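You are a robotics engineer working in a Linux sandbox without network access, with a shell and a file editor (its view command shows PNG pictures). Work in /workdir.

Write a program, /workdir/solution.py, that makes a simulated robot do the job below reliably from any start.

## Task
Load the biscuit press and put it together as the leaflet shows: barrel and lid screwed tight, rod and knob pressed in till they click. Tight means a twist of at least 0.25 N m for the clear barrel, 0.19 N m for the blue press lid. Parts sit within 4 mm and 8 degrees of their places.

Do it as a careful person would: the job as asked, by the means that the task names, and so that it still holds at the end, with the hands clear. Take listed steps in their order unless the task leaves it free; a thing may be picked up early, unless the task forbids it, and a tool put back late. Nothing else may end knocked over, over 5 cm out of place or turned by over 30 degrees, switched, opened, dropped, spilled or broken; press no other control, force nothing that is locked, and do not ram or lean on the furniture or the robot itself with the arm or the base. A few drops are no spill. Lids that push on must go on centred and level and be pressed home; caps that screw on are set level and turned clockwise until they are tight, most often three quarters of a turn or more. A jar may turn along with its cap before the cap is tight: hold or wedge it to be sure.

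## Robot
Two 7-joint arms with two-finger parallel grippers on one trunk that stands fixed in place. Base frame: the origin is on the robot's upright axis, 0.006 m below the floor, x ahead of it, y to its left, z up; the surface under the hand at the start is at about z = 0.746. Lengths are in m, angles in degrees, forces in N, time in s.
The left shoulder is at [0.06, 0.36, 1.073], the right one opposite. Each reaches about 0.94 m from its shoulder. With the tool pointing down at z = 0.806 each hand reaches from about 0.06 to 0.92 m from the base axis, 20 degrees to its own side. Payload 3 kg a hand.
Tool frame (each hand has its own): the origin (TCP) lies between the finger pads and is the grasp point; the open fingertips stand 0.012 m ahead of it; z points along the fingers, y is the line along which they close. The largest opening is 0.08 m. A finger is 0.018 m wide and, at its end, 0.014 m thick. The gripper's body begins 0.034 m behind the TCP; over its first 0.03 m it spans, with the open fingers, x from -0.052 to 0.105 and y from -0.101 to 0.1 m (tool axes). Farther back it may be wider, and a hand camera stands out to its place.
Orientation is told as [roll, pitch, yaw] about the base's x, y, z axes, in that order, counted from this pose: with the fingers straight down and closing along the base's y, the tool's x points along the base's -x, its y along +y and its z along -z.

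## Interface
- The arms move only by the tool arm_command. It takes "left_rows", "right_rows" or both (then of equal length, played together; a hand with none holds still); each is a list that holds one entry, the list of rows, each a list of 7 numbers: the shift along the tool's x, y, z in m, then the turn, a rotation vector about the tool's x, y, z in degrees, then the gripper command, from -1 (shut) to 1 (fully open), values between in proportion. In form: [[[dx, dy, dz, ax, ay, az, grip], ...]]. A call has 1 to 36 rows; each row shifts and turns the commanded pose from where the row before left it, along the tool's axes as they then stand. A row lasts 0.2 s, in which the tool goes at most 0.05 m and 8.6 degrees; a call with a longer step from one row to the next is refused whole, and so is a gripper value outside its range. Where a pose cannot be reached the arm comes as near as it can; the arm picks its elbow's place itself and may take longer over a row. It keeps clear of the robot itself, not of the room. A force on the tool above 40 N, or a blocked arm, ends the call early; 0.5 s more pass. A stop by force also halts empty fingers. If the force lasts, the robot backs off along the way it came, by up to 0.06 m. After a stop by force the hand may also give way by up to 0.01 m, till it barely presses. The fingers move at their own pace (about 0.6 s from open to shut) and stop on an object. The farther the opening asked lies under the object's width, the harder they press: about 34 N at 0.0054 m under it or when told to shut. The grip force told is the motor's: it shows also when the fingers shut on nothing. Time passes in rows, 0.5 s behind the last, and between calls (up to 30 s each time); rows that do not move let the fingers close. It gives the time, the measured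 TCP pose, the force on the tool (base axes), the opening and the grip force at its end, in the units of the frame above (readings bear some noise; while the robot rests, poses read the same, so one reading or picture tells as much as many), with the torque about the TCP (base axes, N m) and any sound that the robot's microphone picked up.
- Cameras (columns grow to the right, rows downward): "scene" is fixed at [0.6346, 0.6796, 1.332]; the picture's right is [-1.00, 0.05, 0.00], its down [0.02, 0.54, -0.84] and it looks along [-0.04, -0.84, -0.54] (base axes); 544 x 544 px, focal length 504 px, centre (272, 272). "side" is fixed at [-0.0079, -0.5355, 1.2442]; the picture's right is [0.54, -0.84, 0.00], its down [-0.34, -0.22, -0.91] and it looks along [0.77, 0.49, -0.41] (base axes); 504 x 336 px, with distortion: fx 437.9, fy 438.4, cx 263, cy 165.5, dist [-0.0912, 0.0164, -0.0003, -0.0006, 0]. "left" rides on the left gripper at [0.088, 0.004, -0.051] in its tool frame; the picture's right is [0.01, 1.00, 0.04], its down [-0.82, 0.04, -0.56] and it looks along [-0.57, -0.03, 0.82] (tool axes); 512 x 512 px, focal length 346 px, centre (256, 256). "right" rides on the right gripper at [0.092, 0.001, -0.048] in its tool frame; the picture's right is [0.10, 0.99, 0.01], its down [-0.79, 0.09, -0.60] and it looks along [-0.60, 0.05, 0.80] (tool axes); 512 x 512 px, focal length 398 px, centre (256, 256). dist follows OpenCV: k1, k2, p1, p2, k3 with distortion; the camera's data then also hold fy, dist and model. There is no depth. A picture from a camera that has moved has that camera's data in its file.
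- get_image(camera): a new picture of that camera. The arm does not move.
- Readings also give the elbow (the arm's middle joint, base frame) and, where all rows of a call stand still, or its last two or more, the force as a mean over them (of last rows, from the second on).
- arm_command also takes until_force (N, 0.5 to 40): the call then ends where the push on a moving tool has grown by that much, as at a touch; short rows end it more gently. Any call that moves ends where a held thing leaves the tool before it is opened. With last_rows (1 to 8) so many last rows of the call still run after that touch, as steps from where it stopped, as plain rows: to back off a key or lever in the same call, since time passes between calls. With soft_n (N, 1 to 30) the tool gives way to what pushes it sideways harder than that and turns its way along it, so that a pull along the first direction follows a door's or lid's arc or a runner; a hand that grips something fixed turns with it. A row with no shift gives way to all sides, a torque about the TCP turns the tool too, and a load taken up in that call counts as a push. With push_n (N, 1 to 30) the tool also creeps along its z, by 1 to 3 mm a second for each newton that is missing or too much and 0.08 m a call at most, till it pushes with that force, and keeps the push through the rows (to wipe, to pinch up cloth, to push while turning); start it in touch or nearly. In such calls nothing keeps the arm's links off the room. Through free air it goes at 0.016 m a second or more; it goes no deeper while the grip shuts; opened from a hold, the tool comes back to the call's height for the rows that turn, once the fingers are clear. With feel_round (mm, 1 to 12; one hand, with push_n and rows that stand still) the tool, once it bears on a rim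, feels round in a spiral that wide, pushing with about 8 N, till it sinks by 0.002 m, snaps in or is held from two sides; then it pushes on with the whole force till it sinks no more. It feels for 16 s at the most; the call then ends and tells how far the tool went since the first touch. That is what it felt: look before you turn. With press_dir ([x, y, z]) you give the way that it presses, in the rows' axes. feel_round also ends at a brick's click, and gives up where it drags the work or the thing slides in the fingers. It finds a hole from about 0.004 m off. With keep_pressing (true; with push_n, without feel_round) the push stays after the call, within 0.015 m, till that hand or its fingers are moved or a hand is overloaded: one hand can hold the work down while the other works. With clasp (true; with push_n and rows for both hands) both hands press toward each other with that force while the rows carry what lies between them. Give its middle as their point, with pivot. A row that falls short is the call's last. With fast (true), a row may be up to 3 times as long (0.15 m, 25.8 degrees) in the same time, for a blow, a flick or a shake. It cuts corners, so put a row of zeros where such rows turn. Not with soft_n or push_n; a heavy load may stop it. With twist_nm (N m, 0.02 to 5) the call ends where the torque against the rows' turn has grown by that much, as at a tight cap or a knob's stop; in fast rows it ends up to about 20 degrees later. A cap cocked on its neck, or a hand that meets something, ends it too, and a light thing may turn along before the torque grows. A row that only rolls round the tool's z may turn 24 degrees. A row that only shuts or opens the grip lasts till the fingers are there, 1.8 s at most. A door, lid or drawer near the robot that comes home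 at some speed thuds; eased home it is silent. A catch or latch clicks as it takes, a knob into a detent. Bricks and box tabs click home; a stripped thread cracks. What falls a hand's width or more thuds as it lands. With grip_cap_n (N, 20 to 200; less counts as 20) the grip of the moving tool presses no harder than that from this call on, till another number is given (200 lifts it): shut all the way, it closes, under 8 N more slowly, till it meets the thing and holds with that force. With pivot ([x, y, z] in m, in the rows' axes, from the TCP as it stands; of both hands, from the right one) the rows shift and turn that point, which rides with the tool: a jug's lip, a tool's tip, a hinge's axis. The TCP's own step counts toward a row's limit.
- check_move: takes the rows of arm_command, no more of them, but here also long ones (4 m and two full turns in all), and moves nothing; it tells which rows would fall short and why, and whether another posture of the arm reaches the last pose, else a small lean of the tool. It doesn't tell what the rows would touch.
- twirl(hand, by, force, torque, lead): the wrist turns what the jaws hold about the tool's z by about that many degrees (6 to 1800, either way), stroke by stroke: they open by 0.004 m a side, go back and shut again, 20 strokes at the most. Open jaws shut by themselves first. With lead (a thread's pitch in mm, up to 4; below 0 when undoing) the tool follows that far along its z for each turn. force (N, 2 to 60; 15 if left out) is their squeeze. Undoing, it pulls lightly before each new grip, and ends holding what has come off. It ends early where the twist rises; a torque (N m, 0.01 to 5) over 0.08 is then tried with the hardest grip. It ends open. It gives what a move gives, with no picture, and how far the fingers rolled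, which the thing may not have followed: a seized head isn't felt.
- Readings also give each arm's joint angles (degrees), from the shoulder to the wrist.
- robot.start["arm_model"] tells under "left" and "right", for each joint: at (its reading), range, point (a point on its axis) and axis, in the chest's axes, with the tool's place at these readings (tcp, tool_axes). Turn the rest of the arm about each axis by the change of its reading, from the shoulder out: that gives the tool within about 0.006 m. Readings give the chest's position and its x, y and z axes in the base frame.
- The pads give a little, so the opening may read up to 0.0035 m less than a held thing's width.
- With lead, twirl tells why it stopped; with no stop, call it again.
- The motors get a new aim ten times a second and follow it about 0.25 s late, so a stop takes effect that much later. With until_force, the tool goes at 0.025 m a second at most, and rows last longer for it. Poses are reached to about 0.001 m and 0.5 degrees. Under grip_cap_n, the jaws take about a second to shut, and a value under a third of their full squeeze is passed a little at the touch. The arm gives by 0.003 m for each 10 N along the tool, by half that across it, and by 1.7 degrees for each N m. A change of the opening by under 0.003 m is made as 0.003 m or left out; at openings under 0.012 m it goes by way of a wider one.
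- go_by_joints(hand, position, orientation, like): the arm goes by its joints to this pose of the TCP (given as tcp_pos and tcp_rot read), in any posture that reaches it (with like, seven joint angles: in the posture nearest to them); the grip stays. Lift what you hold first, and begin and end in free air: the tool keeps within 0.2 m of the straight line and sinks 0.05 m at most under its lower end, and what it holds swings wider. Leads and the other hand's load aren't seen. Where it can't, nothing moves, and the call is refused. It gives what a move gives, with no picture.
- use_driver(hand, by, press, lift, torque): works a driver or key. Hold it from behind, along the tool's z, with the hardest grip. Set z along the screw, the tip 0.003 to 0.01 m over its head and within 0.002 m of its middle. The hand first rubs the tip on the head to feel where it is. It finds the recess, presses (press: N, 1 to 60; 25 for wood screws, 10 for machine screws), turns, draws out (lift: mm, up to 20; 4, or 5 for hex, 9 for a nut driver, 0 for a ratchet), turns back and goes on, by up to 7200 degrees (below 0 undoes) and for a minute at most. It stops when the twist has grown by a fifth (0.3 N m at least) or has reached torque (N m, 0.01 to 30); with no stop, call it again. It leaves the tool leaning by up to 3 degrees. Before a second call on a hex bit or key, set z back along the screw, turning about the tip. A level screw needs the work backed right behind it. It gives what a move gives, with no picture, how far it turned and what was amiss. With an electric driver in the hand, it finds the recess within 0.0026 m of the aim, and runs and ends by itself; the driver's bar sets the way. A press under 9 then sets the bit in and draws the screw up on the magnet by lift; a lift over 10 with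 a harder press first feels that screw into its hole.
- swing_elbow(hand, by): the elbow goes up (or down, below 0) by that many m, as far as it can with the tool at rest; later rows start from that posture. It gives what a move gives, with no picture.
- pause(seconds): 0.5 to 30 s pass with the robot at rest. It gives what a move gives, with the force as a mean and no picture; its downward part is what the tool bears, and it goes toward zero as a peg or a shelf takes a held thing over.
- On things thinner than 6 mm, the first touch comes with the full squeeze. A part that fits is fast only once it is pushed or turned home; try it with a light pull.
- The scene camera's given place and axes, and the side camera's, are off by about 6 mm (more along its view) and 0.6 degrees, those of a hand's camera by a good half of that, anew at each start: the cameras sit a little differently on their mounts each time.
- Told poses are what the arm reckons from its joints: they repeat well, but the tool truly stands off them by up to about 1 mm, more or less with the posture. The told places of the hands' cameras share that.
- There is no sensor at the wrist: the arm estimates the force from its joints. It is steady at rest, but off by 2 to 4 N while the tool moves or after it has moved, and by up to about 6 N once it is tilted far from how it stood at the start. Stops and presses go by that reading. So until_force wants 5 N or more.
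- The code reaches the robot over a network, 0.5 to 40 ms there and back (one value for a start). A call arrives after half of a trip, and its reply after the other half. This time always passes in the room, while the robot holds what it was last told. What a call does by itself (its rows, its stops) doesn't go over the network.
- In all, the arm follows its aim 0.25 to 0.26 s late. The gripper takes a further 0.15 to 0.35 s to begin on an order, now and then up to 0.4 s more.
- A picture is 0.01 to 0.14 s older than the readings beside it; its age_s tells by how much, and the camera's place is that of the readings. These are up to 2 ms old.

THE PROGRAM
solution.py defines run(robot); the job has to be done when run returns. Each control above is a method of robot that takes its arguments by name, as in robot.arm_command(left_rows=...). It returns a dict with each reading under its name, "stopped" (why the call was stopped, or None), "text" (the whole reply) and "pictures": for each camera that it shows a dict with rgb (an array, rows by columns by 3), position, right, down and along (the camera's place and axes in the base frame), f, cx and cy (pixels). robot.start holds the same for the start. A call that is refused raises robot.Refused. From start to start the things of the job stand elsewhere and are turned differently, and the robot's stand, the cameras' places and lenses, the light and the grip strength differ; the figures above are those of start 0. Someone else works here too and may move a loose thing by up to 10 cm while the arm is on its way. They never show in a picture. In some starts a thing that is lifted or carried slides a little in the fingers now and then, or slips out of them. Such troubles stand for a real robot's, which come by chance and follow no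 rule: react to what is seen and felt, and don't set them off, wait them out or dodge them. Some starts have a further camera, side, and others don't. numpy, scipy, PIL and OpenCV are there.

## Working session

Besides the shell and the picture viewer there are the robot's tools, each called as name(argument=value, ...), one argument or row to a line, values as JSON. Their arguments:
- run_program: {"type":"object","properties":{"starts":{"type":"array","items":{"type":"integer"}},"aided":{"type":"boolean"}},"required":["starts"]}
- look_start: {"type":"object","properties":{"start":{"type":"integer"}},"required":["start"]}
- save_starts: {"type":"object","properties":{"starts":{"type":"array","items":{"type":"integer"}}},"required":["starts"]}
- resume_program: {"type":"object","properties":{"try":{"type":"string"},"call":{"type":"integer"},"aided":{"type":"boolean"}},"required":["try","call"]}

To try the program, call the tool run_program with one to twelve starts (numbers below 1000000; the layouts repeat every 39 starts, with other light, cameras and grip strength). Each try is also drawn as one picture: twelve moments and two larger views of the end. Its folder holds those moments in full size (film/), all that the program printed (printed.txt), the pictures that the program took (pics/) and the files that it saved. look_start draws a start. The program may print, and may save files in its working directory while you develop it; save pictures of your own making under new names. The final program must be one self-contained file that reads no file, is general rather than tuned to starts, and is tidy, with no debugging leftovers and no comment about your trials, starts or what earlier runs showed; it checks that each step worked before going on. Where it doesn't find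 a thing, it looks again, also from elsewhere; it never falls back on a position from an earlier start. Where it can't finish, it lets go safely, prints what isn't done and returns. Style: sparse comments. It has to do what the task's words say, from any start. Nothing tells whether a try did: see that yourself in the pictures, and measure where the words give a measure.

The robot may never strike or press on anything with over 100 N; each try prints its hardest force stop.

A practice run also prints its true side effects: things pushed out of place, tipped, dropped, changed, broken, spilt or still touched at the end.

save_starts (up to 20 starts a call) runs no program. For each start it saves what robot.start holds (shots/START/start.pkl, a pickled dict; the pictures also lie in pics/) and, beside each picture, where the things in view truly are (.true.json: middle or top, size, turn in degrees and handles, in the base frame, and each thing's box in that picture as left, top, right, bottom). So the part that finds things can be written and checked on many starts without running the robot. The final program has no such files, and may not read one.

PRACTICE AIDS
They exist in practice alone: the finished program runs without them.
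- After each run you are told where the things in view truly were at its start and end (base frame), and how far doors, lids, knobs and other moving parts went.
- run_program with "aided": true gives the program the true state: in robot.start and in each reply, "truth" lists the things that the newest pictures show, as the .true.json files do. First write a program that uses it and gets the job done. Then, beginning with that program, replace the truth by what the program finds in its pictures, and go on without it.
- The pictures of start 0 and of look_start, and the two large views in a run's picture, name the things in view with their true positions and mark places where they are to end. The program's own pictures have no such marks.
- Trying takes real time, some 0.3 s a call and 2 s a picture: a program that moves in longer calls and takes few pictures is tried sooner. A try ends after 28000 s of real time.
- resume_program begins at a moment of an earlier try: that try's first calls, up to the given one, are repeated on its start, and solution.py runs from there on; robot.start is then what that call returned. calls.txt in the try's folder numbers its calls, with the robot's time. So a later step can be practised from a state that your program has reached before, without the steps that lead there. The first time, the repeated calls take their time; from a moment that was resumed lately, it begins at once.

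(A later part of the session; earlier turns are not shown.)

```bash
cd /workdir && cat dev/view.py dev/find.py
```

```text
def corners(low, high):
    return np.stack(np.meshgrid(*np.transpose([low, high])), -1).reshape(-1, 3)


def finger_boxes(width):
    """Opposite corners of the pads and of the fingers above them, in the tool frame."""
    boxes = np.array([[[-9, 0, -5], [9, 14, 12]], [[-10.5, 2, -34], [10.5, 25, -5]]]) / 1000 + Y * width / 2
    return np.sort(np.concatenate([boxes, boxes * [1, -1, 1]]), axis=1)


def sample(image, pixels):
    flat = np.zeros((pixels.size // 512 + 1, 256, 2), np.float32)
    flat.reshape(-1)[:pixels.size] = pixels.reshape(-1)
    values = cv2.remap(image, flat, None, cv2.INTER_LINEAR).reshape(-1, *image.shape[2:])
    return values[:pixels.size // 2].reshape(pixels.shape[:-1] + image.shape[2:])


def vertex(before, at, after):
    """Where between three samples their parabola is lowest."""
    return np.clip((before - after) / (2 * (before + after - 2 * at) + 1e-6), -0.5, 0.5)


class View:
    """One picture of a hand camera. All its pictures share the error of its mount (shift and turn, tool axes)."""

    def __init__(self, picture, tool, width, error):
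        self.picture, self.tool, self.width, self.error = picture, tool, width, error
        self.told = shift(picture["position"])
        self.told[:3, :3] = np.transpose([picture["right"], picture["down"], picture["along"]])
        self.focal, self.centre = picture["f"], np.array([picture["cx"], picture["cy"]]) - 0.5
        self.image = np.asarray(picture["rgb"], np.float32)
        self.mount(error)
        self.free = np.zeros(self.image.shape[:2], np.float32)
        self.free[3:-3, 3:-3] = 1
        for low, high in finger_boxes(width):
            self.blank(apply(tool, corners(low - 0.003, high + 0.003)))

    def shrunk(self, factor):
        small = {key: self.picture[key] * factor for key in ("f", "cx", "cy")}
        small["rgb"] = cv2.resize(self.image, None, fx=factor, fy=factor, interpolation=cv2.INTER_AREA)
        return View({**self.picture, **small}, self.tool, self.width, self.error)

    def mount(self, error):
        self.position = self.told[:3, 3] + self.tool[:3, :3] @ error[:3]
        self.axes = (turn(self.tool[:3, :3] @ error[3:]) @ self.told)[:3, :3].T

    def displace(self, vector):
        self.told = shift(vector) @ self.told
        self.mount(self.error)

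    def project(self, points):
        local = (points - self.position) @ self.axes.T
        return self.focal * local[..., :2] / np.maximum(local[..., 2:], 0.005) + self.centre

    def rays(self, pixels):
        return (pixels - self.centre) / self.focal @ self.axes[:2] + self.axes[2]

    def normals(self, points, tangents):
        along = unit(self.project(points + tangents * 1e-4) - self.project(points))
        return along[:, ::-1] * [1, -1]

    def blank(self, points):
        cv2.fillConvexPoly(self.free, cv2.convexHull(self.project(points).astype(np.int32)), 0)

    def sees(self, points):
        return sample(self.free, self.project(points)) > 0.99

    def hues(self):
        smooth = cv2.GaussianBlur(self.image, (0, 0), 1) + 8
        red, green, blue = cv2.split(smooth)
        light = smooth.mean(2)
        return np.log(np.dstack([red / green, blue / green, light / np.median(light[::4, ::4])]))

    def likeness(self, colour, pixels):
        low, high = np.transpose(colour).astype(np.float32)
        hues = sample(self.hues, pixels)
        from_above = self.axes[2, 2] < -0.55  # the sides of things lie in shade
        beyond = np.maximum(low - hues, hues - high).clip(0) @ np.float32([12, 8, 3 * from_above])
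        return (1 - beyond).clip(0)

    def glints(self):
        """How much brighter than its surroundings the brightest spot near each pixel is."""
        blue = np.log(self.image[..., 2] + 8)
        return cv2.dilate(cv2.GaussianBlur(blue, (0, 0), 1.5) - cv2.GaussianBlur(blue, (0, 0), 7), np.ones((9, 9)))

    def shows_table(self, points):
        """Which of the points fall on pixels of the table's colour."""
        middle = square(20, 0.0075) * [1, 3, 1] + [0.6, 0, TABLE]
        middle = middle[self.sees(middle)]
        if not len(middle):
            return np.zeros(len(points), bool)
        table = np.median(sample(self.hues, self.project(middle)), 0)
        return (np.abs(sample(self.hues, self.project(points)) - table) < [0.08, 0.1, 0.6]).all(1)

    def grain(self):
        """The doubled angle of the edges' normals, as vectors whose length saturates with contrast."""
        smooth = cv2.GaussianBlur(np.sqrt(self.image + 8), (0, 0), 1)
        du, dv = cv2.Sobel(smooth, -1, 1, 0, scale=1 / 8), cv2.Sobel(smooth, -1, 0, 1, scale=1 / 8)
        uu, vv, uv = (cv2.GaussianBlur(product.mean(2), (0, 0), 0.8) for product in (du * du, dv * dv, du * dv))
        return np.dstack([uu - vv, 2 * uv]) / (uu + vv + 0.1 ** 2)[..., None]


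def stereo(view, others):
    """Sweeps level planes through pictures taken side by side; gives the table's height and the points above it."""
    def detail(one):
        light = np.sqrt(one.image + 8)
        return cv2.GaussianBlur(light, (0, 0), 0.9) - cv2.GaussianBlur(light, (0, 0), 5)

    def height(index):
        return view.position[2] - 1 / (0.7 + 0.06 * index)

    def landing(pixels, level):
        rays = view.rays(pixels)
        return view.position + rays * ((level - view.position[2]) / rays[:, 2])[:, None]

    frame = np.float32([[128, 64], [384, 64], [384, 256], [128, 256]])
    levels = height(np.arange(135))
    own, details = detail(view), [detail(other) for other in others]
    size, costs = own.shape[1::-1], []
    for level in levels:
        cost, valid = 0, view.free
        for other, image in zip(others, details):
            warp = cv2.getPerspectiveTransform(np.float32(other.project(landing(frame, level))), frame)
            cost = cost + cv2.absdiff(cv2.warpPerspective(image, warp, size), own)
            valid = valid * cv2.warpPerspective(other.free, warp, size, flags=cv2.INTER_NEAREST)
        costs.append(cv2.blur(cv2.transform(cost, np.ones((1, 3))) + 1000 * (1 - valid), (7, 7))[::2, ::2].copy())
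    costs = np.array(costs)

    near = np.flatnonzero(np.abs(levels - TABLE) < 0.045)
    judged = costs[near].max(0) < 15
    votes = np.log(costs[near][:, judged] + 0.01).mean(1)
    top = 1 + votes[1:-1].argmin()
    table = height(near[top] + vertex(*votes[top - 1:top + 2]))

    best = 1 + costs[1:-1].argmin(0)
    around = np.take_along_axis(costs, best + np.arange(-1, 2)[:, None, None], 0)
    apart = np.abs(np.arange(len(levels), dtype=np.int16)[:, None, None] - np.int16(best))
    rival = np.where(apart > 3, costs, 99).min(0)
    sure = judged & (around[1] < 0.7 * rival) & (around[1] < 0.65 * costs[levels < table + 0.005].min(0))
    rows, columns = np.nonzero(cv2.filterSpeckles(np.int16(best * sure), 0, 14, 1)[0])
    level = height(best + vertex(*around))[rows, columns]
    return table, landing(2.0 * np.stack([columns, rows], 1), level)


Fit = collections.namedtuple("Fit", "motion growth mount score worst")


def edges(part, pose, view, spacing, cover):
    points, tangents = part.outline(pose, view.position, spacing)
    shown = np.ones(len(points), bool)
    for other in cover:
        if other is not part and other.colour is not CLEAR:
            shown &= ~other.hides(points, view.position, other.pose)
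    return points[shown], view.normals(points[shown], tangents[shown])


def match(part, pose, view, offsets, cover=(), spacing=5):
    """How well the picture shows the part at each offset from the pose, and how much of it is in sight there."""
    points, normals = edges(part, pose, view, spacing, cover)
    if len(points) < 6:
        return np.zeros((2, len(offsets)))
    moves = np.float32(view.project(pose[:3, 3] + offsets) - view.project(pose[:3, 3]))[:, None]
    pixels = moves + np.float32(view.project(points))
    u, v = np.float32(normals.T)
    free = sample(view.free, pixels)
    grain = sample(view.grain, pixels)
    score = (free * (grain[..., 0] * (u * u - v * v) + grain[..., 1] * 2 * u * v)).sum(1) / (free.sum(1) + 2)
    pixels = moves + np.float32(view.project(part.patch(pose)))
    tint = np.maximum(view.likeness(part.colour, pixels), 0.5 - sample(view.free, pixels)).mean(1)
    return score.clip(0) * np.minimum(1, tint / 0.6), np.clip(2 * free.mean(1) - 0.6, 0, 1)


def square(count, step):
    line = np.arange(-count, count + 1) * step
    return np.stack(np.meshgrid(line, line, [0]), -1).reshape(-1, 3)


def search(part, views, rests, cells, cover=()):
    """Scores and poses, best first, of the part in any of its resting poses near any of the cells."""
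    middle = rests[0][:3, 3]
    seen = np.array([view.sees(cells + middle) for view in views])
    probes = part.patch(rests[0])[::3] if len(rests) == 1 else [middle]
    alike = np.max([[view.likeness(part.colour, view.project(cells + probe)) for probe in probes] for view in views], 1)
    likely = (seen * alike).sum(0) > 0.6 * seen.sum(0)
    offsets = square(8, 0.0025)
    found = []
    for tile in np.unique(np.round(cells[likely] / 0.035), axis=0) * 0.035:
        near = sorted((view for view in views if view.sees(tile + middle + offsets[::36]).mean() > 0.3),
                      key=lambda view: np.linalg.norm(view.position - tile - middle))[:4]
        for rest in rests * bool(near):
            total, weight = 0, 0.5
            for view in near:
                score, sight = match(part, shift(tile) @ rest, view, offsets, cover)
                total += sight * (0.8 * cv2.dilate(score.reshape(17, 17), np.ones((3, 3))).ravel() + 0.2 * score)
                weight += sight
                if (total / weight).max() < 0.14 and weight.min() > 1.4:
                    break
            found.append(((total / weight).max(), shift(tile + offsets[(total / weight).argmax()]) @ rest))
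    return sorted(found, key=lambda item: -item[0])


def agreement(items, views, offsets, cover=(), spacing=5):
    """How well all the views show the items, which are parts with their poses, at each offset."""
    score, sight = np.stack([match(*item, view, offsets, cover, spacing) for item in items for view in views], 1)
    return (score * sight).sum(0) / (sight.sum(0) + 0.3)


def coincidence(views, points):
    """How alike two views show the edges at the points."""
    return np.corrcoef([np.linalg.norm(sample(view.grain, view.project(points)), axis=1) for view in views])[0, 1]


def settle(part, views, pose, rise, cover=()):
    """The best score within a few mm of the pose, and the pose that has it."""
    offsets = np.concatenate([square(7, 0.0005) + Z * height for height in np.arange(-rise, rise + 1e-6, 0.00075)])
    scores = agreement([(part, pose)], views, offsets, cover, 2.5) * (1 - 18 * np.linalg.norm(offsets, axis=1))
    return scores.max(), shift(offsets[scores.argmax()]) @ pose


def leaning(part, views, centre, tilts, rise, cover=()):
    """The pose near the centre that matches best, among those that lean by one of the tilts."""
    leans = {tuple(circle(side) * tilt) for side in range(0, 360, 30) for tilt in tilts}
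    found = [settle(part, views, shift(centre) @ turn(lean), rise, cover) for lean in leans]
    return max(found, key=lambda item: item[0])[1]


def nearest_edges(view, pixels, normals, reach):
    """How far along each normal the picture's edge lies, and how clear it is."""
    steps = np.arange(-reach - 2, reach + 2.1, 0.5)
    across = pixels[:, None] + steps[:, None] * normals[:, None]
    along = normals[:, None, ::-1] * [1, -1]
    profile = sum(sample(view.image, across + along * side) for side in (-2, -1, 0, 1, 2)) / 5
    slope = np.linalg.norm(ndimage.gaussian_filter1d(profile, 1.3, axis=1, order=1, mode="nearest"), axis=2)
    before, at, after = slope[:, :-2], slope[:, 1:-1], slope[:, 2:]
    clarity = at ** 2 / (at ** 2 + 3 ** 2 + 0.1 * at.max(1, keepdims=True) ** 2) * (at >= before) * (at > after)
    clarity *= (sample(view.free, across[:, 1:-1]) > 0.99) & (sample(view.free, pixels[:, None]) > 0.99)
    pick = np.arange(len(pixels)), (clarity * np.exp(-(steps[1:-1] / reach) ** 2)).argmax(1)
    distance = steps[1:-1][pick[1]] + 0.5 * vertex(-before[pick], -at[pick], -after[pick])
    return distance, clarity[pick]


def fit(group, views, freedom, slack=(0, 0), axes=np.eye(3), cover=(), roam=0.006):
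    """Draws a rigid group of parts onto the edges in the views.

    freedom is the expected spread of its shift and turn in the given axes and of its scale, slack that of the mounts.
    Returns the motion of the group, its change of scale, the change of the last view's mount, and how well it matches,
    on the whole and at worst."""
    mounts = [id(view.error) for view in views]
    slots = [slice(7 + 6 * mounts.index(mount), 13 + 6 * mounts.index(mount)) for mount in mounts]
    spread = np.concatenate([freedom, *[np.repeat(slack, 3)] * len(views)])
    centre = group[-1].centre
    state = np.zeros(len(spread))

    def update():
        for view, slot in zip(views, slots):
            view.mount(view.error + state[slot])
        motion = shift(axes @ state[:3]) @ turn(axes @ state[3:6], centre)
        grow = shift(centre) @ np.diag([*[1 + state[6]] * 3, 1]) @ shift(-centre)
        return motion, [(part, motion @ grow @ part.pose) for part in group]

    motion, posed = update()
    for reach in [0, 5] * bool(roam) + [3, 2, 2]:
        rows, gaps, weights = [], [], []
        for view, slot in zip(views, slots):
            if not reach:
                step = 1.3 * np.linalg.norm(view.position - centre) / view.focal
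                offsets = square(int(roam / step) + 1, step) @ view.axes
                jump = offsets[sum(np.prod(match(*item, view, offsets, cover), 0) for item in posed).argmax()]
            for part, pose in posed:
                points, normals = edges(part, pose, view, 1.5, cover)
                pixels = view.project(points)
                if reach:
                    gap, clarity = nearest_edges(view, pixels, normals, reach)
                else:
                    gap, clarity = (normals * (view.project(points + jump) - pixels)).sum(1), view.sees(points)
                sight, lever = points - view.position, points - centre
                outward = (normals * (pixels - view.centre)).sum(1)
                rate = view.focal * normals @ view.axes[:2] - np.outer(outward, view.axes[2])
                rate /= np.maximum(sight @ view.axes[2], 0.005)[:, None]
                row, tool = np.zeros((len(points), len(state))), view.tool[:3, :3]
                row[:, :6] = np.hstack([rate @ axes, np.radians(np.cross(lever, rate)) @ axes])
                row[:, 6] = (lever * rate).sum(1)
                row[:, slot] = -np.hstack([rate @ tool, np.radians(np.cross(sight, rate)) @ tool])
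                rows.append(row * spread)
                gaps.append(gap + row @ state)
                weights.append(clarity)
        rows, gaps, weights = map(np.concatenate, (rows, gaps, weights))
        solution = state / np.maximum(spread, 1e-9)
        for width in np.geomspace(reach, 0.5, 7) if reach else (100, 30, 10):
            trust = rows.T * weights / (1 + ((gaps - rows @ solution) / width) ** 2) ** 2
            solution = np.linalg.solve(trust @ rows + (2 if reach else 100) * np.eye(len(state)), trust @ gaps)
        state = solution * spread
        motion, posed = update()
    score, sight = np.hstack([match(*item, view, np.zeros((1, 3)), cover) for view in views for item in posed])
    for view in views:
        view.mount(view.error)
    overall, worst = score @ sight / (sight.sum() + 0.1), score[sight > 0.3].min(initial=1)
    return Fit(motion, state[6], state[slots[-1]], overall, worst)


def fit_either_way(part, views, freedom, slack, **options):
    """Fits a loose part, and turns it over if that explains clearly more edges; returns its pose and the fit."""
    found = []
    for part.pose in [part.pose @ turn(X * 180)] * (part.one_sided and not part.lying) + [part.pose]:
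        result = fit([part], views, freedom, slack, **options)
        count = sum(len(edges(part, part.pose, view, 2.5, ())[0]) for view in views) * (1 + 0.08 * part.pose[2, 2])
        found.append((count, result.motion @ part.pose, result))
    chance = max(result.score for _, _, result in found) / 2
    return max(found, key=lambda item: item[0] * (item[2].score - chance))[1:]


def clear_fits(part, views, rests, slack):
    """Searches close views for a part that has rolled or toppled; returns the poses and fits that leave no doubt."""
    expected, found = part.pose, []
    cells = square(5, 0.008) + part.centre * [1, 1, 0]
    for score, part.pose in search(part, [view.shrunk(0.375) for view in views], rests, cells)[:4]:
        if score > 0.15:
            freedom = 0.005, 0.005, 0.0007, 0, 0, 8 * part.directed, 0.01
            found.append(fit_either_way(part, views, freedom, slack, roam=0.004))
    part.pose = expected
    return [(pose, result) for pose, result in found if result.score > 0.5]
```

```bash
cd /workdir && cat dev/scene.py dev/plan.py
```

```text
def distance(points, to):
    return cKDTree(to).query(points)[0] if len(to) else np.full(len(points), 9.0)


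def confirmed(clouds, distinct):
    """The points, thinned out, that show in two scans or lie on a wide surface that differs from the table."""
    cloud = np.concatenate(clouds)
    cloud = cloud[(cloud[:, 0] > 0.2) & (cloud[:, 0] < 1.2) & (np.abs(cloud[:, 1]) < 0.85) & (cloud[:, 2] > 0.0075)]
    size = np.where(cloud[:, 2:] > 0.11, 0.01, 0.005)
    cloud = np.unique(np.round(cloud / size) * size, axis=0)
    distinct = np.unique(np.round(distinct / 0.01) * 0.01, axis=0)
    witnesses = sum(distance(cloud, own) < 0.005 + 0.03 * cloud[:, 2] for own in clouds)
    return cloud[(witnesses > 1) | (cKDTree(distinct).query_ball_point(cloud, 0.025, return_length=True) > 16)]


def without_specks(cloud):
    cells = tuple(np.round(cloud[:, :2] / 0.005 + [0, 175]).astype(int).T)
    ground = np.zeros((250, 350), bool)
    ground[cells] = True
    ground = ndimage.binary_opening(ndimage.binary_closing(ground, np.ones((2, 2))), np.ones((4, 4)))
    crowd = cKDTree(cloud).query_ball_point(cloud, 0.04, return_length=True)
    return cloud[np.where(cloud[:, 2] > 0.11, crowd > 12, ndimage.binary_dilation(ground)[cells])]


def front_edge(views, level):
    """The inward normal and the offset of the table's front edge, a long straight step up in brightness."""
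    points = square(100, 0.004) * [0.6, 1, 1] + [0.36, 0, level]
    steps = count = 0
    for view in views:
        seen = view.sees(points - X * 0.005) & view.sees(points + X * 0.005)
        outer, inner = (sample(view.hues, view.project(points + X * side))[:, 2] for side in (-0.005, 0.005))
        steps, count = steps + seen * np.clip(inner - outer, -0.3, 0.3), count + seen
    found = []
    for normal in circle(np.arange(-35, 35, 0.5)):
        votes, bounds = np.histogram(points @ normal, 100, (0.1, 0.58), weights=steps / (count + 0.5))
        found.append((votes.max(), normal, bounds[votes.argmax() + 1]))
    return max(found, key=lambda item: item[0])[1:]


class Scene:
    """What is known of the table and of the things on it."""

    CELLS = np.stack(np.meshgrid(np.arange(0.2, 1, 0.008), np.arange(-0.72, 0.72, 0.008), [0]), -1).reshape(-1, 3)
    PLAINEST_FIRST = "lid dough disc piston knob collar foot handle rod barrel".split()

    def __init__(self):
        self.parts = {name: Part(name, **shape) for name, shape in SHAPES.items()}
        self.press = []
        self.table = None
        self.edge = X, 0
        self.clutter = self.bare = np.zeros((0, 3))  # heights count from the table
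        self.mistakes = collections.defaultdict(list)
        self.handled = set()
        self.looks = collections.defaultdict(lambda: 0.3)  # how well each part showed at first
        self.disc_place = np.zeros(2)  # at first, on the block that also holds the rod
        self.backdrop = []  # the first survey's pictures, with the parts blanked

    @property
    def level(self):
        return self.table or TABLE

    def inset(self, points):
        """How far the points lie behind the table's front edge."""
        return points @ self.edge[0] - self.edge[1]

    def set_table(self, level):
        self.table = level
        for part in self.placed():
            if part not in self.press:
                part.pose[2, 3] = self.resting(part, part.pose)[2, 3]

    def placed(self):
        return [part for part in self.parts.values() if part.pose is not None]

    def marks(self):
        """The parts of the press that show well enough to find it by."""
        return [part for part in self.press if part.name not in ("disc", "barrel", "dough")] or self.press

    def resting(self, part, pose):
        return shift(Z * (self.table + mm(part.stand) - part.surface(pose)[:, 2].min())) @ pose

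    def obstacles(self, skip=()):
        points = self.clutter + Z * self.level
        for part in skip:
            if part.stand:  # the block that it stands on is flat, whatever the scan's noise says
                away = np.linalg.norm(points[:, :2] - part.centre[:2], axis=1) > 0.075
                points = points[away | (points[:, 2] > self.table + 0.045)]
        return np.concatenate([points, *[part.surface() for part in self.placed() if part not in skip]])

    def read(self, stations):
        """Takes in a survey: triples of pictures, the middle one first."""
        views = [station[0] for station in stations]
        scans = [stereo(station[0], station[1:]) for station in stations]
        first = self.table is None
        if first:
            self.table = np.median([level for level, _ in scans])
        eyes = [view.position for view in views]
        clouds = [eye + (points - eye) * (eye[2] - self.table) / (eye[2] - level) - Z * self.table
                  for eye, (level, points) in zip(eyes, scans)]
        distinct = [cloud[~view.shows_table(cloud + Z * self.table)] for view, cloud in zip(views, clouds)]
        self.clutter = confirmed(clouds, np.concatenate(distinct))
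        cells = self.CELLS + Z * self.table
        self.bare = sum(view.sees(cells) * (view.shows_table(cells) - 0.3) for view in views) > 0
        self.edge = front_edge(views, self.table)
        self.bare &= self.inset(cells) > 0.02
        if first:
            self.gauge(views)
        else:
            self.update(views)
        self.clutter = without_specks(self.clutter)

    def gauge(self, views):
        """Finds the parts for the first time; the plainest ones give the scale and the table's height."""
        gauges = []
        for name in self.PLAINEST_FIRST:
            part = self.parts[name]
            if not self.spot(part, views):
                continue
            growth = self.sharpen(part, views, 0.006, 0.05)
            if len(gauges) < 4:
                height = self.resting(part, part.pose)[2, 3] - self.table
                gauges.append([Part.scale * growth, part.centre[2] - growth * height])
                Part.scale, self.table = np.median(gauges, 0)
            self.set_table(self.table)
            self.discount(part)
            self.looks[part] = max(0.22, self.presence(part, part.pose, views))
            if part.name == "disc":
                self.disc_place = part.centre[:2]
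        self.backdrop = views
        for view, part in itertools.product(views, self.placed()):
            view.blank(part.centre + 1.3 * (part.surface() - part.centre))

    def update(self, views):
        """Searches for the parts that are no longer where they were."""
        if self.press:
            self.follow_press(views)
        loose = [part for part in map(self.parts.get, self.PLAINEST_FIRST) if part not in self.press]
        lost = [part for part in loose if part.pose is None or self.doubts(part, part.pose)
                or self.presence(part, part.pose, views) < 0.7 * self.looks[part]]
        for part in self.placed():
            if part not in lost:
                self.discount(part)
        for part in lost:
            before = part.pose
            found = self.spot(part, views, lost)
            if found:
                self.sharpen(part, views)
                self.discount(part)
            if part.name == "barrel" and found and not part.lying and before is not None and abs(before[2, 2]) > 0.9:
                part.pose[:3, :3] = turn(X * 180 * (before[2, 2] < 0))[:3, :3]
            elif part.name == "barrel":
                part.reversible = True

    def follow_press(self, views):
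        marks = [part for part in self.marks() if part.name in ("foot", "lid")]
        offsets = square(7, 0.0025)
        found = []
        for tile in square(3, 0.035):
            scores = agreement([(part, shift(tile) @ part.pose) for part in marks], views, offsets)
            found.append((scores.max(), tile + offsets[scores.argmax()]))
        score, offset = max(found, key=lambda item: item[0])
        if score < 0.15:
            raise Trouble("the press is not to be seen")
        for part in self.press:
            part.pose = shift(offset) @ part.pose

    def doubts(self, part, pose):
        return sum(np.linalg.norm(pose[:2, 3] - wrong[:2]) < 0.012 for wrong in self.mistakes[part])

    def presence(self, part, pose, views):
        """How well the views show the part at about that pose."""
        found = [np.max(match(part, pose, view, square(3, 0.0015), self.press), 1)
                 for view in views if view.sees(pose[:3, 3])]
        return sum(score * sight for score, sight in found) / (0.5 + sum(sight for _, sight in found))

    def sharpen(self, part, views, rise=0, growth=0):
        near = [view for view in views if view.sees(part.centre)] or views
        freedom = 0.01, 0.01, rise, 0, 0, 8 * part.directed, growth
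        part.pose, result = fit_either_way(part, near, freedom, (0.002, 0.25))
        return 1 + result.growth

    def discount(self, part):
        """Takes the points that belong to the part out of the clutter."""
        shell = part.bulk() - Z * self.table
        heights, top = self.clutter[:, 2], shell[:, 2].max()
        own = distance(self.clutter[:, :2], shell[:, :2]) < 0.012 + 0.15 * np.minimum(heights, top)
        own &= (heights > 0.032 * bool(part.stand)) & (heights < 1.3 * top + 0.02)
        self.clutter = self.clutter[~own]

    def rod_likelihood(self, pose, views):
        """The polished rod mirrors what is round it, but when it stands its tip and shoulder shine."""
        rod = self.parts["rod"]
        spots = apply(pose, mm(rod.tubes[:, 3:]) * Z)
        glints = [sample(view.glints, view.project(spots)).mean() for view in views if view.sees(spots).all()]
        gleam = np.clip(7 * sum(glints) / (len(glints) + 0.5), 0.3, 1.3) if pose[2, 2] > 0.9 else 0.8
        in_block = rod.stand and abs(np.linalg.norm(pose[:2, 3] - self.disc_place) - mm(73)) < 0.02
        return 2 * gleam if in_block else gleam

    def spot(self, part, views, lost=()):
        """Gives the part its likeliest place, or none; returns whether there is one."""
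        nowhere = 0.13, part.stand, None
        _, part.stand, part.pose = max(nowhere, *self.candidates(part, views, lost), key=lambda item: item[0])
        return part.pose is not None

    def candidates(self, part, views, lost):
        """Scores, stand heights and poses from a search for the part: first as it usually rests, then on any face."""
        moved = part.pose is not None and self.presence(part, part.pose, views) < 0.17
        taken = np.concatenate([np.zeros((0, 2)), *[other.bulk()[:, :2] for other in self.placed()
                                                    if other not in (part, *lost, *self.press[1:])]])
        flat, heights = self.CELLS[:, :2], self.clutter[:, 2]
        vacant = distance(flat, taken) > 0.008
        solid = without_specks(self.clutter)
        cluttered = distance(flat, solid[:, :2]) < 0.004
        vacant &= distance(flat, solid[solid[:, 2] > 0.14, :2]) > 0.06

        def weight(pose):
            """How likely the place is: near the last one, and with bare table round it."""
            near = np.linalg.norm(flat - pose[:2, 3], axis=1) < 0.09
            ring = np.abs(distance(flat[near], part.surface(pose)[:, :2]) - 0.026) < 0.008
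            crowded = cluttered[near][ring].sum() / max(1, ring.sum())
            apart = 0 if part.pose is None else np.linalg.norm(pose[:2, 3] - part.centre[:2])
            likely = np.interp(apart, [0.11, 0.4], [1, 0.7]) * (1 if part.stand else 1 - 0.8 * crowded)
            likely *= 0.5 ** (min(distance(pose[None, :2, 3], taken)[0], self.inset(pose[:3, 3])) < 0.008)
            return likely * (self.rod_likelihood(pose, views) if part.name == "rod" else 1)

        found = [(0, part.stand, None)]
        usual, *others = part.faces()
        for face, part.stand in [(usual, part.stand), *[(face, 0) for face in [usual] * bool(part.stand) + others]]:
            rests = [self.resting(part, rest) for rest in face]
            top = part.surface(rests[0])[:, 2].max() - self.table
            where = vacant.copy()
            if len(rests) > 1 and part.colour is not BLACK:  # plain black gives no depth
                fitting = (heights > 0.8 * top - 0.008) & (heights < top + 0.02)
                where &= distance(flat, self.clutter[fitting, :2]) < max(part.length / 2, 0.035)
            if moved:
                where |= vacant & (np.linalg.norm(flat - part.centre[:2], axis=1) < 0.15)
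            prior = 1 if face is usual else 0.9
            scored = [(prior * score * weight(pose), pose)
                      for score, pose in search(part, views, rests, self.CELLS[where], self.press)]
            for score, pose in sorted(scored, key=lambda item: -item[0])[:60]:
                if moved or part in self.handled:  # what looked like the part before it moved is something else
                    score -= 0.8 * weight(pose) * max(0, self.presence(part, pose, self.backdrop) - 0.05)
                found.append((score * 0.6 ** (0 if moved else self.doubts(part, pose)), part.stand, pose))
            if not lost and max(item[0] for item in found) > 0.22:
                break
        return found

    def free_spots(self, wish, skip=(), apart=0.17):
        """Bare places on the table, the best first: roomy, near the wished place, and away from anything tall."""
        things = self.obstacles(skip) - Z * self.table
        flat = self.CELLS[:, :2]
        room = distance(flat, np.concatenate([things[things[:, 2] > 0.008, :2], flat[~self.bare]]))
        cost = (np.linalg.norm(flat - wish, axis=1) + 4 * (0.07 - room).clip(0)
                + 2 * (0.13 - distance(flat, things[things[:, 2] > 0.04, :2])).clip(0)
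                + 2 * (0.22 - distance(flat, things[things[:, 2] > 0.11, :2])).clip(0)
                + 4 * (apart - distance(flat, [part.centre[:2] for part in self.press if part not in skip])).clip(0))
        cost[room < 0.042] = np.inf
        while np.isfinite(cost.min()):
            best = self.CELLS[cost.argmin()]
            yield best
            cost[np.linalg.norm(self.CELLS - best, axis=1) < 0.04] = np.inf


# Opposite corners of boxes round the hand (tool frame) and round its camera (from the lens).
BODY = np.array([[[-21, -104, -100], [21, 104, -34]], [[-53, -16, -80], [0, 16, -43]], [[0, -12, -102], [90, 12, -62]],
                 [[-25, -100, -145], [25, 100, -100]], [[-50, -50, -290], [50, 50, -97]]]) / 1000
CAMERA = np.array([[[-15, -17, -35], [5, 17, 6]], [[5, -17, -35], [22, 17, -4]]]) / 1000
AMPLE = 0.025
# Places of the camera over the table (x, and y on the arm's own side) and how far it leans ahead.
STATIONS = (0.45, 0.36, 52), (0.6, 0.38, 22), (0.6, 0.13, 22), (0.45, 0.1, 52), (0.38, 0.13, 12), (0.38, 0.38, 12)
PARKING = 0.36, 0.43, 12


def body_boxes(arm):
    return np.concatenate([BODY, CAMERA + arm.eye])


def hand_points(arm):
    grids = [np.meshgrid(*[np.linspace(a, b, int((b - a) / 0.02) + 2) for a, b in zip(low, high)])
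             for low, high in np.concatenate([finger_boxes(arm.width), body_boxes(arm)])]
    return apply(arm.pose, np.concatenate([np.stack(grid, -1).reshape(-1, 3) for grid in grids]))


def lowest(boxes, tool):
    return (boxes * tool[2, :3]).min(1).sum(1).min() + tool[2, 3]


class Planner:
    """Picks poses and paths that the arms reach and that keep them off the things on the table."""

    def __init__(self, scene):
        self.scene = scene

    def room(self, arm, tools, width, skip=(), alone=False, stretch=0.0006):
        """The clearance and the posture at each tool pose; the clearance is negative where the hand cannot be."""
        tools = np.reshape(tools, (-1, 4, 4))
        joints, miss = arm.chain.solve(tools)
        points = self.scene.obstacles([*skip, *arm.load])
        if not alone:
            points = np.concatenate([points, hand_points(arm.other)])
        boxes = np.concatenate([finger_boxes(width), body_boxes(arm)])
        spare = np.where(np.arange(len(boxes)) < 4, 0.0015, 0.005)
        middles, halves = boxes.mean(1), np.diff(boxes, axis=1)[:, 0] / 2
        _, links, axes = arm.chain.forward(joints)
        wrist, elbow = links[:, 5], links[:, 3]
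        bulge = wrist - 0.075 * arm.sign * axes[:, 5]  # the wrist's housing stands out to one side
        forearm = np.concatenate([np.linspace(wrist, elbow, 8), np.linspace(bulge, elbow, 8), [(wrist + bulge) / 2]])
        result = cKDTree(points).query(forearm, distance_upper_bound=0.1)[0].min(0) - 0.07
        result = np.where(miss < stretch, np.minimum(result, AMPLE), -1)
        for part, grip in arm.load.items():
            bottom = (part.surface(grip) @ tools[:, 2, :3].T).min(0) + tools[:, 2, 3]
            result = np.minimum(result, bottom - self.scene.level + 0.004)
        for i in np.flatnonzero(result > 0):
            local = (points - tools[i, :3, 3]) @ tools[i, :3, :3]
            local = local[(np.abs(local - [0.03, 0, -0.1]) < [0.115, 0.13, 0.22]).all(1)]
            gaps = np.linalg.norm((np.abs(local[:, None] - middles) - halves).clip(0), axis=2) - spare
            result[i] = min(gaps.min(initial=result[i]), lowest(body_boxes(arm), tools[i]) - self.scene.level - 0.004,
                            *[part.gaps(local, grip).min(initial=1) for part, grip in arm.load.items()])
        return result, joints

    def rank(self, options, width, skip=(), alone=False):
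        """The feasible options (cost, arm, poses), best first, weighing their cost against clearance and strain."""
        ranked = []
        for arm in {option[1] for option in options}:
            own = [option for option in options if option[1] is arm]
            rooms, joints = self.room(arm, [poses for _, _, poses in own], width, skip, alone)
            strains = (np.abs(joints[:, 4:] - [0, 95, -45]) - [45, 75, 125]).clip(0) @ [0.3, 1.5, 0.5]
            rooms, strains = rooms.reshape(len(own), -1).min(1), strains.reshape(len(own), -1).max(1)
            for (cost, _, poses), room, strain in zip(own, rooms, strains):
                if room > 0:
                    turning = np.linalg.norm(between(arm.pose, poses[0])[1])
                    crossing = max(0, -arm.sign * poses[0][1, 3])
                    ranked.append((cost + strain + 0.3 / (room + 0.003) + 0.03 * turning + 100 * crossing, arm, poses))
        if not ranked:
            raise Cramped("there is no room for the hand")
        return [option[1:] for option in sorted(ranked, key=lambda option: option[0])]

    def go(self, options, width, skip=(), alone=False):
        """Travels to the first pose of the best option that there is a way to; empty fingers take that width."""
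        for arm, poses in self.rank(options, width, skip, alone)[:12]:
            with contextlib.suppress(Cramped):
                self.travel(arm, poses[0], None if arm.load else width)
                return arm, poses
        raise Cramped("there is no free way for the hand")

    def route(self, arm, goal, height, straight, inward):
        """A path by way of that height, maybe drawn in. The hand turns as its joints would, so it never winds up."""
        start = arm.pose
        ends = [raised(pose, max(0, height - pose[2, 3])) for pose in (start, goal)]
        outward = [(pose[:3, 3] - arm.chain.points[1]) * [1, 1, 0] for pose in ends]
        drawn = [shift(-unit(way) * np.clip(np.linalg.norm(way) - 0.55, 0, inward)) @ pose
                 for way, pose in zip(outward, ends)]
        joints, miss = arm.chain.solve(drawn + ends)
        reached = np.where((miss < 0.002)[:, None, None], drawn + ends, arm.chain.forward(joints)[0])
        count = 7 if np.linalg.norm(between(start, goal)[1]) > 15 else 2
        stops = arm.chain.forward(np.linspace(*joints[:2], count))[0]
        stops[[0, -1]] = reached[:2]
        if straight:
            stops[:, :3, 3] = np.linspace(stops[0, :3, 3], stops[-1, :3, 3], count)
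        first = [reached[2], reached[2]] if height > start[2, 3] else []
        last = [reached[3], reached[3]] if height > goal[2, 3] else []
        stops = stops if inward else stops[1:-1]
        return subdivide(start, [*first, *stops, *last, goal], 0.02 if arm.load else 0.04, 8.4)

    def travel(self, arm, goal, opening=None):
        """Moves through free air, as low as is safe."""
        if opening is not None:
            arm.opening = min(opening, OPEN)
        if abs(arm.reading("joint angles")[4]) > 145:
            self.unwind(arm)
        way = goal[:3, 3] - arm.pose[:3, 3]
        if arm.load and way[2] > 0.04 and np.hypot(*way[:2]) > 0.16:  # a load is carried low and lifted late
            with contextlib.suppress(Cramped):
                self.travel(arm, shift(-0.12 * unit(way * [1, 1, 0]) + Z * (0.005 - way[2])) @ goal)
        width = max(arm.width, arm.opening)
        best = (-1, None)
        low, top = sorted((arm.pose[2, 3], goal[2, 3]))
        heights = [0, *np.arange(low + 0.06, top - 0.03, 0.07)[:2], *(top + np.array([0, 0.04, 0.09, 0.15, 0.22, 0.3]))]
        for straight, inward, height in itertools.product((True, False), (0, 0.15), heights):
            path = self.route(arm, goal, height, straight, inward)
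            rooms = self.room(arm, [arm.pose, *subdivide(arm.pose, path, 0.014, 8.5)], width, stretch=0.008)[0]
            wanted = min(0.024 if arm.load else 0.015, 0.8 * rooms[0], 0.8 * rooms[-1])
            first = np.argmax(rooms > 0)
            best = max(best, (rooms[min(first, 3):].min(), path), key=lambda item: item[0])
            if best[0] >= max(wanted, 1e-6 if rooms[0] > 0 else 0.005):
                break
        if best[0] <= 0:
            if self.sidestep(arm, width):
                return self.travel(arm, goal)
            raise Cramped("there is no free way for the hand")
        arm.aim = arm.pose
        if not arm.follow(best[1]):
            kind = Trouble if "force" in str(arm.rig.reply["stopped"]) else Cramped
            raise kind(f"the {arm.side} arm stopped on its way")

    def unwind(self, arm):
        """Rights a wrist that has flipped over, high above the table: it bends the other way and rolls back."""
        for _ in range(30):
            if arm.pose[2, 3] < TABLE + 0.28:
                arm.trim(raised(arm.pose, 0.04))
        flipped = arm.reading("joint angles")
        bent, righted = ([*flipped[:4], roll, 35, flipped[6]] for roll in (flipped[4], 0))
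        arm.move(*arm.chain.forward(np.vstack([np.linspace(flipped, bent, 12), np.linspace(bent, righted, 24)]))[0])

    def sidestep(self, arm, width):
        """Gets the hand out from under what keeps it from rising; returns whether it did."""
        ways = np.vstack([np.zeros(3), 0.04 * circle(np.arange(0, 360, 30))])
        paths = [shift(way * min(1, i / 4) + Z * 0.01 * max(0, i - 4)) @ arm.pose for way in ways for i in range(1, 20)]
        rooms = self.room(arm, paths, width, stretch=0.008)[0].reshape(len(ways), -1).min(1)
        return rooms[0] < 0.002 and rooms.max() > 0.005 and arm.trim(shift(ways[rooms.argmax()]) @ arm.pose, step=0.01)

    def station(self, arm, x, y, lean):
        """The tool pose that puts the camera high over a place on the arm's side, leaning ahead."""
        tool = tool_pose((0, 0, 0), 0, arm.pitch - lean)
        return shift([x, y * arm.sign, TABLE + 0.425] - tool[:3, :3] @ arm.eye) @ tool

    def watch(self, arm, point, bearing):
        """Puts the camera where it sees the point from the side, from about that bearing."""
        things = self.scene.obstacles([*self.scene.press, *arm.other.load])
        options = []
        for swing, reach, slope in itertools.product(range(-24, 25, 12), (0.215, 0.245, 0.28, 0.32), (13, 20, 26, 33)):
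            eye = point + reach * (circle(bearing + swing) + Z * np.tan(np.radians(slope)))
            tool = tool_pose((0, 0, 0), bearing + swing + 180, slope + arm.pitch - 85)
            hidden = distance(np.linspace(point, eye, 20)[6:], things).min() < 0.025
            cost = abs(swing) + 300 * reach + 2 * abs(slope - 26) + 60 * hidden
            options.append((cost, arm, [shift(eye - tool[:3, :3] @ arm.eye) @ tool]))
        self.go(options, OPEN)

    def park(self, arm):
        goal = self.station(arm, *PARKING)
        if np.linalg.norm(between(arm.pose, goal)[0]) > 0.03:
            self.travel(arm, goal)
        arm.relax()
```

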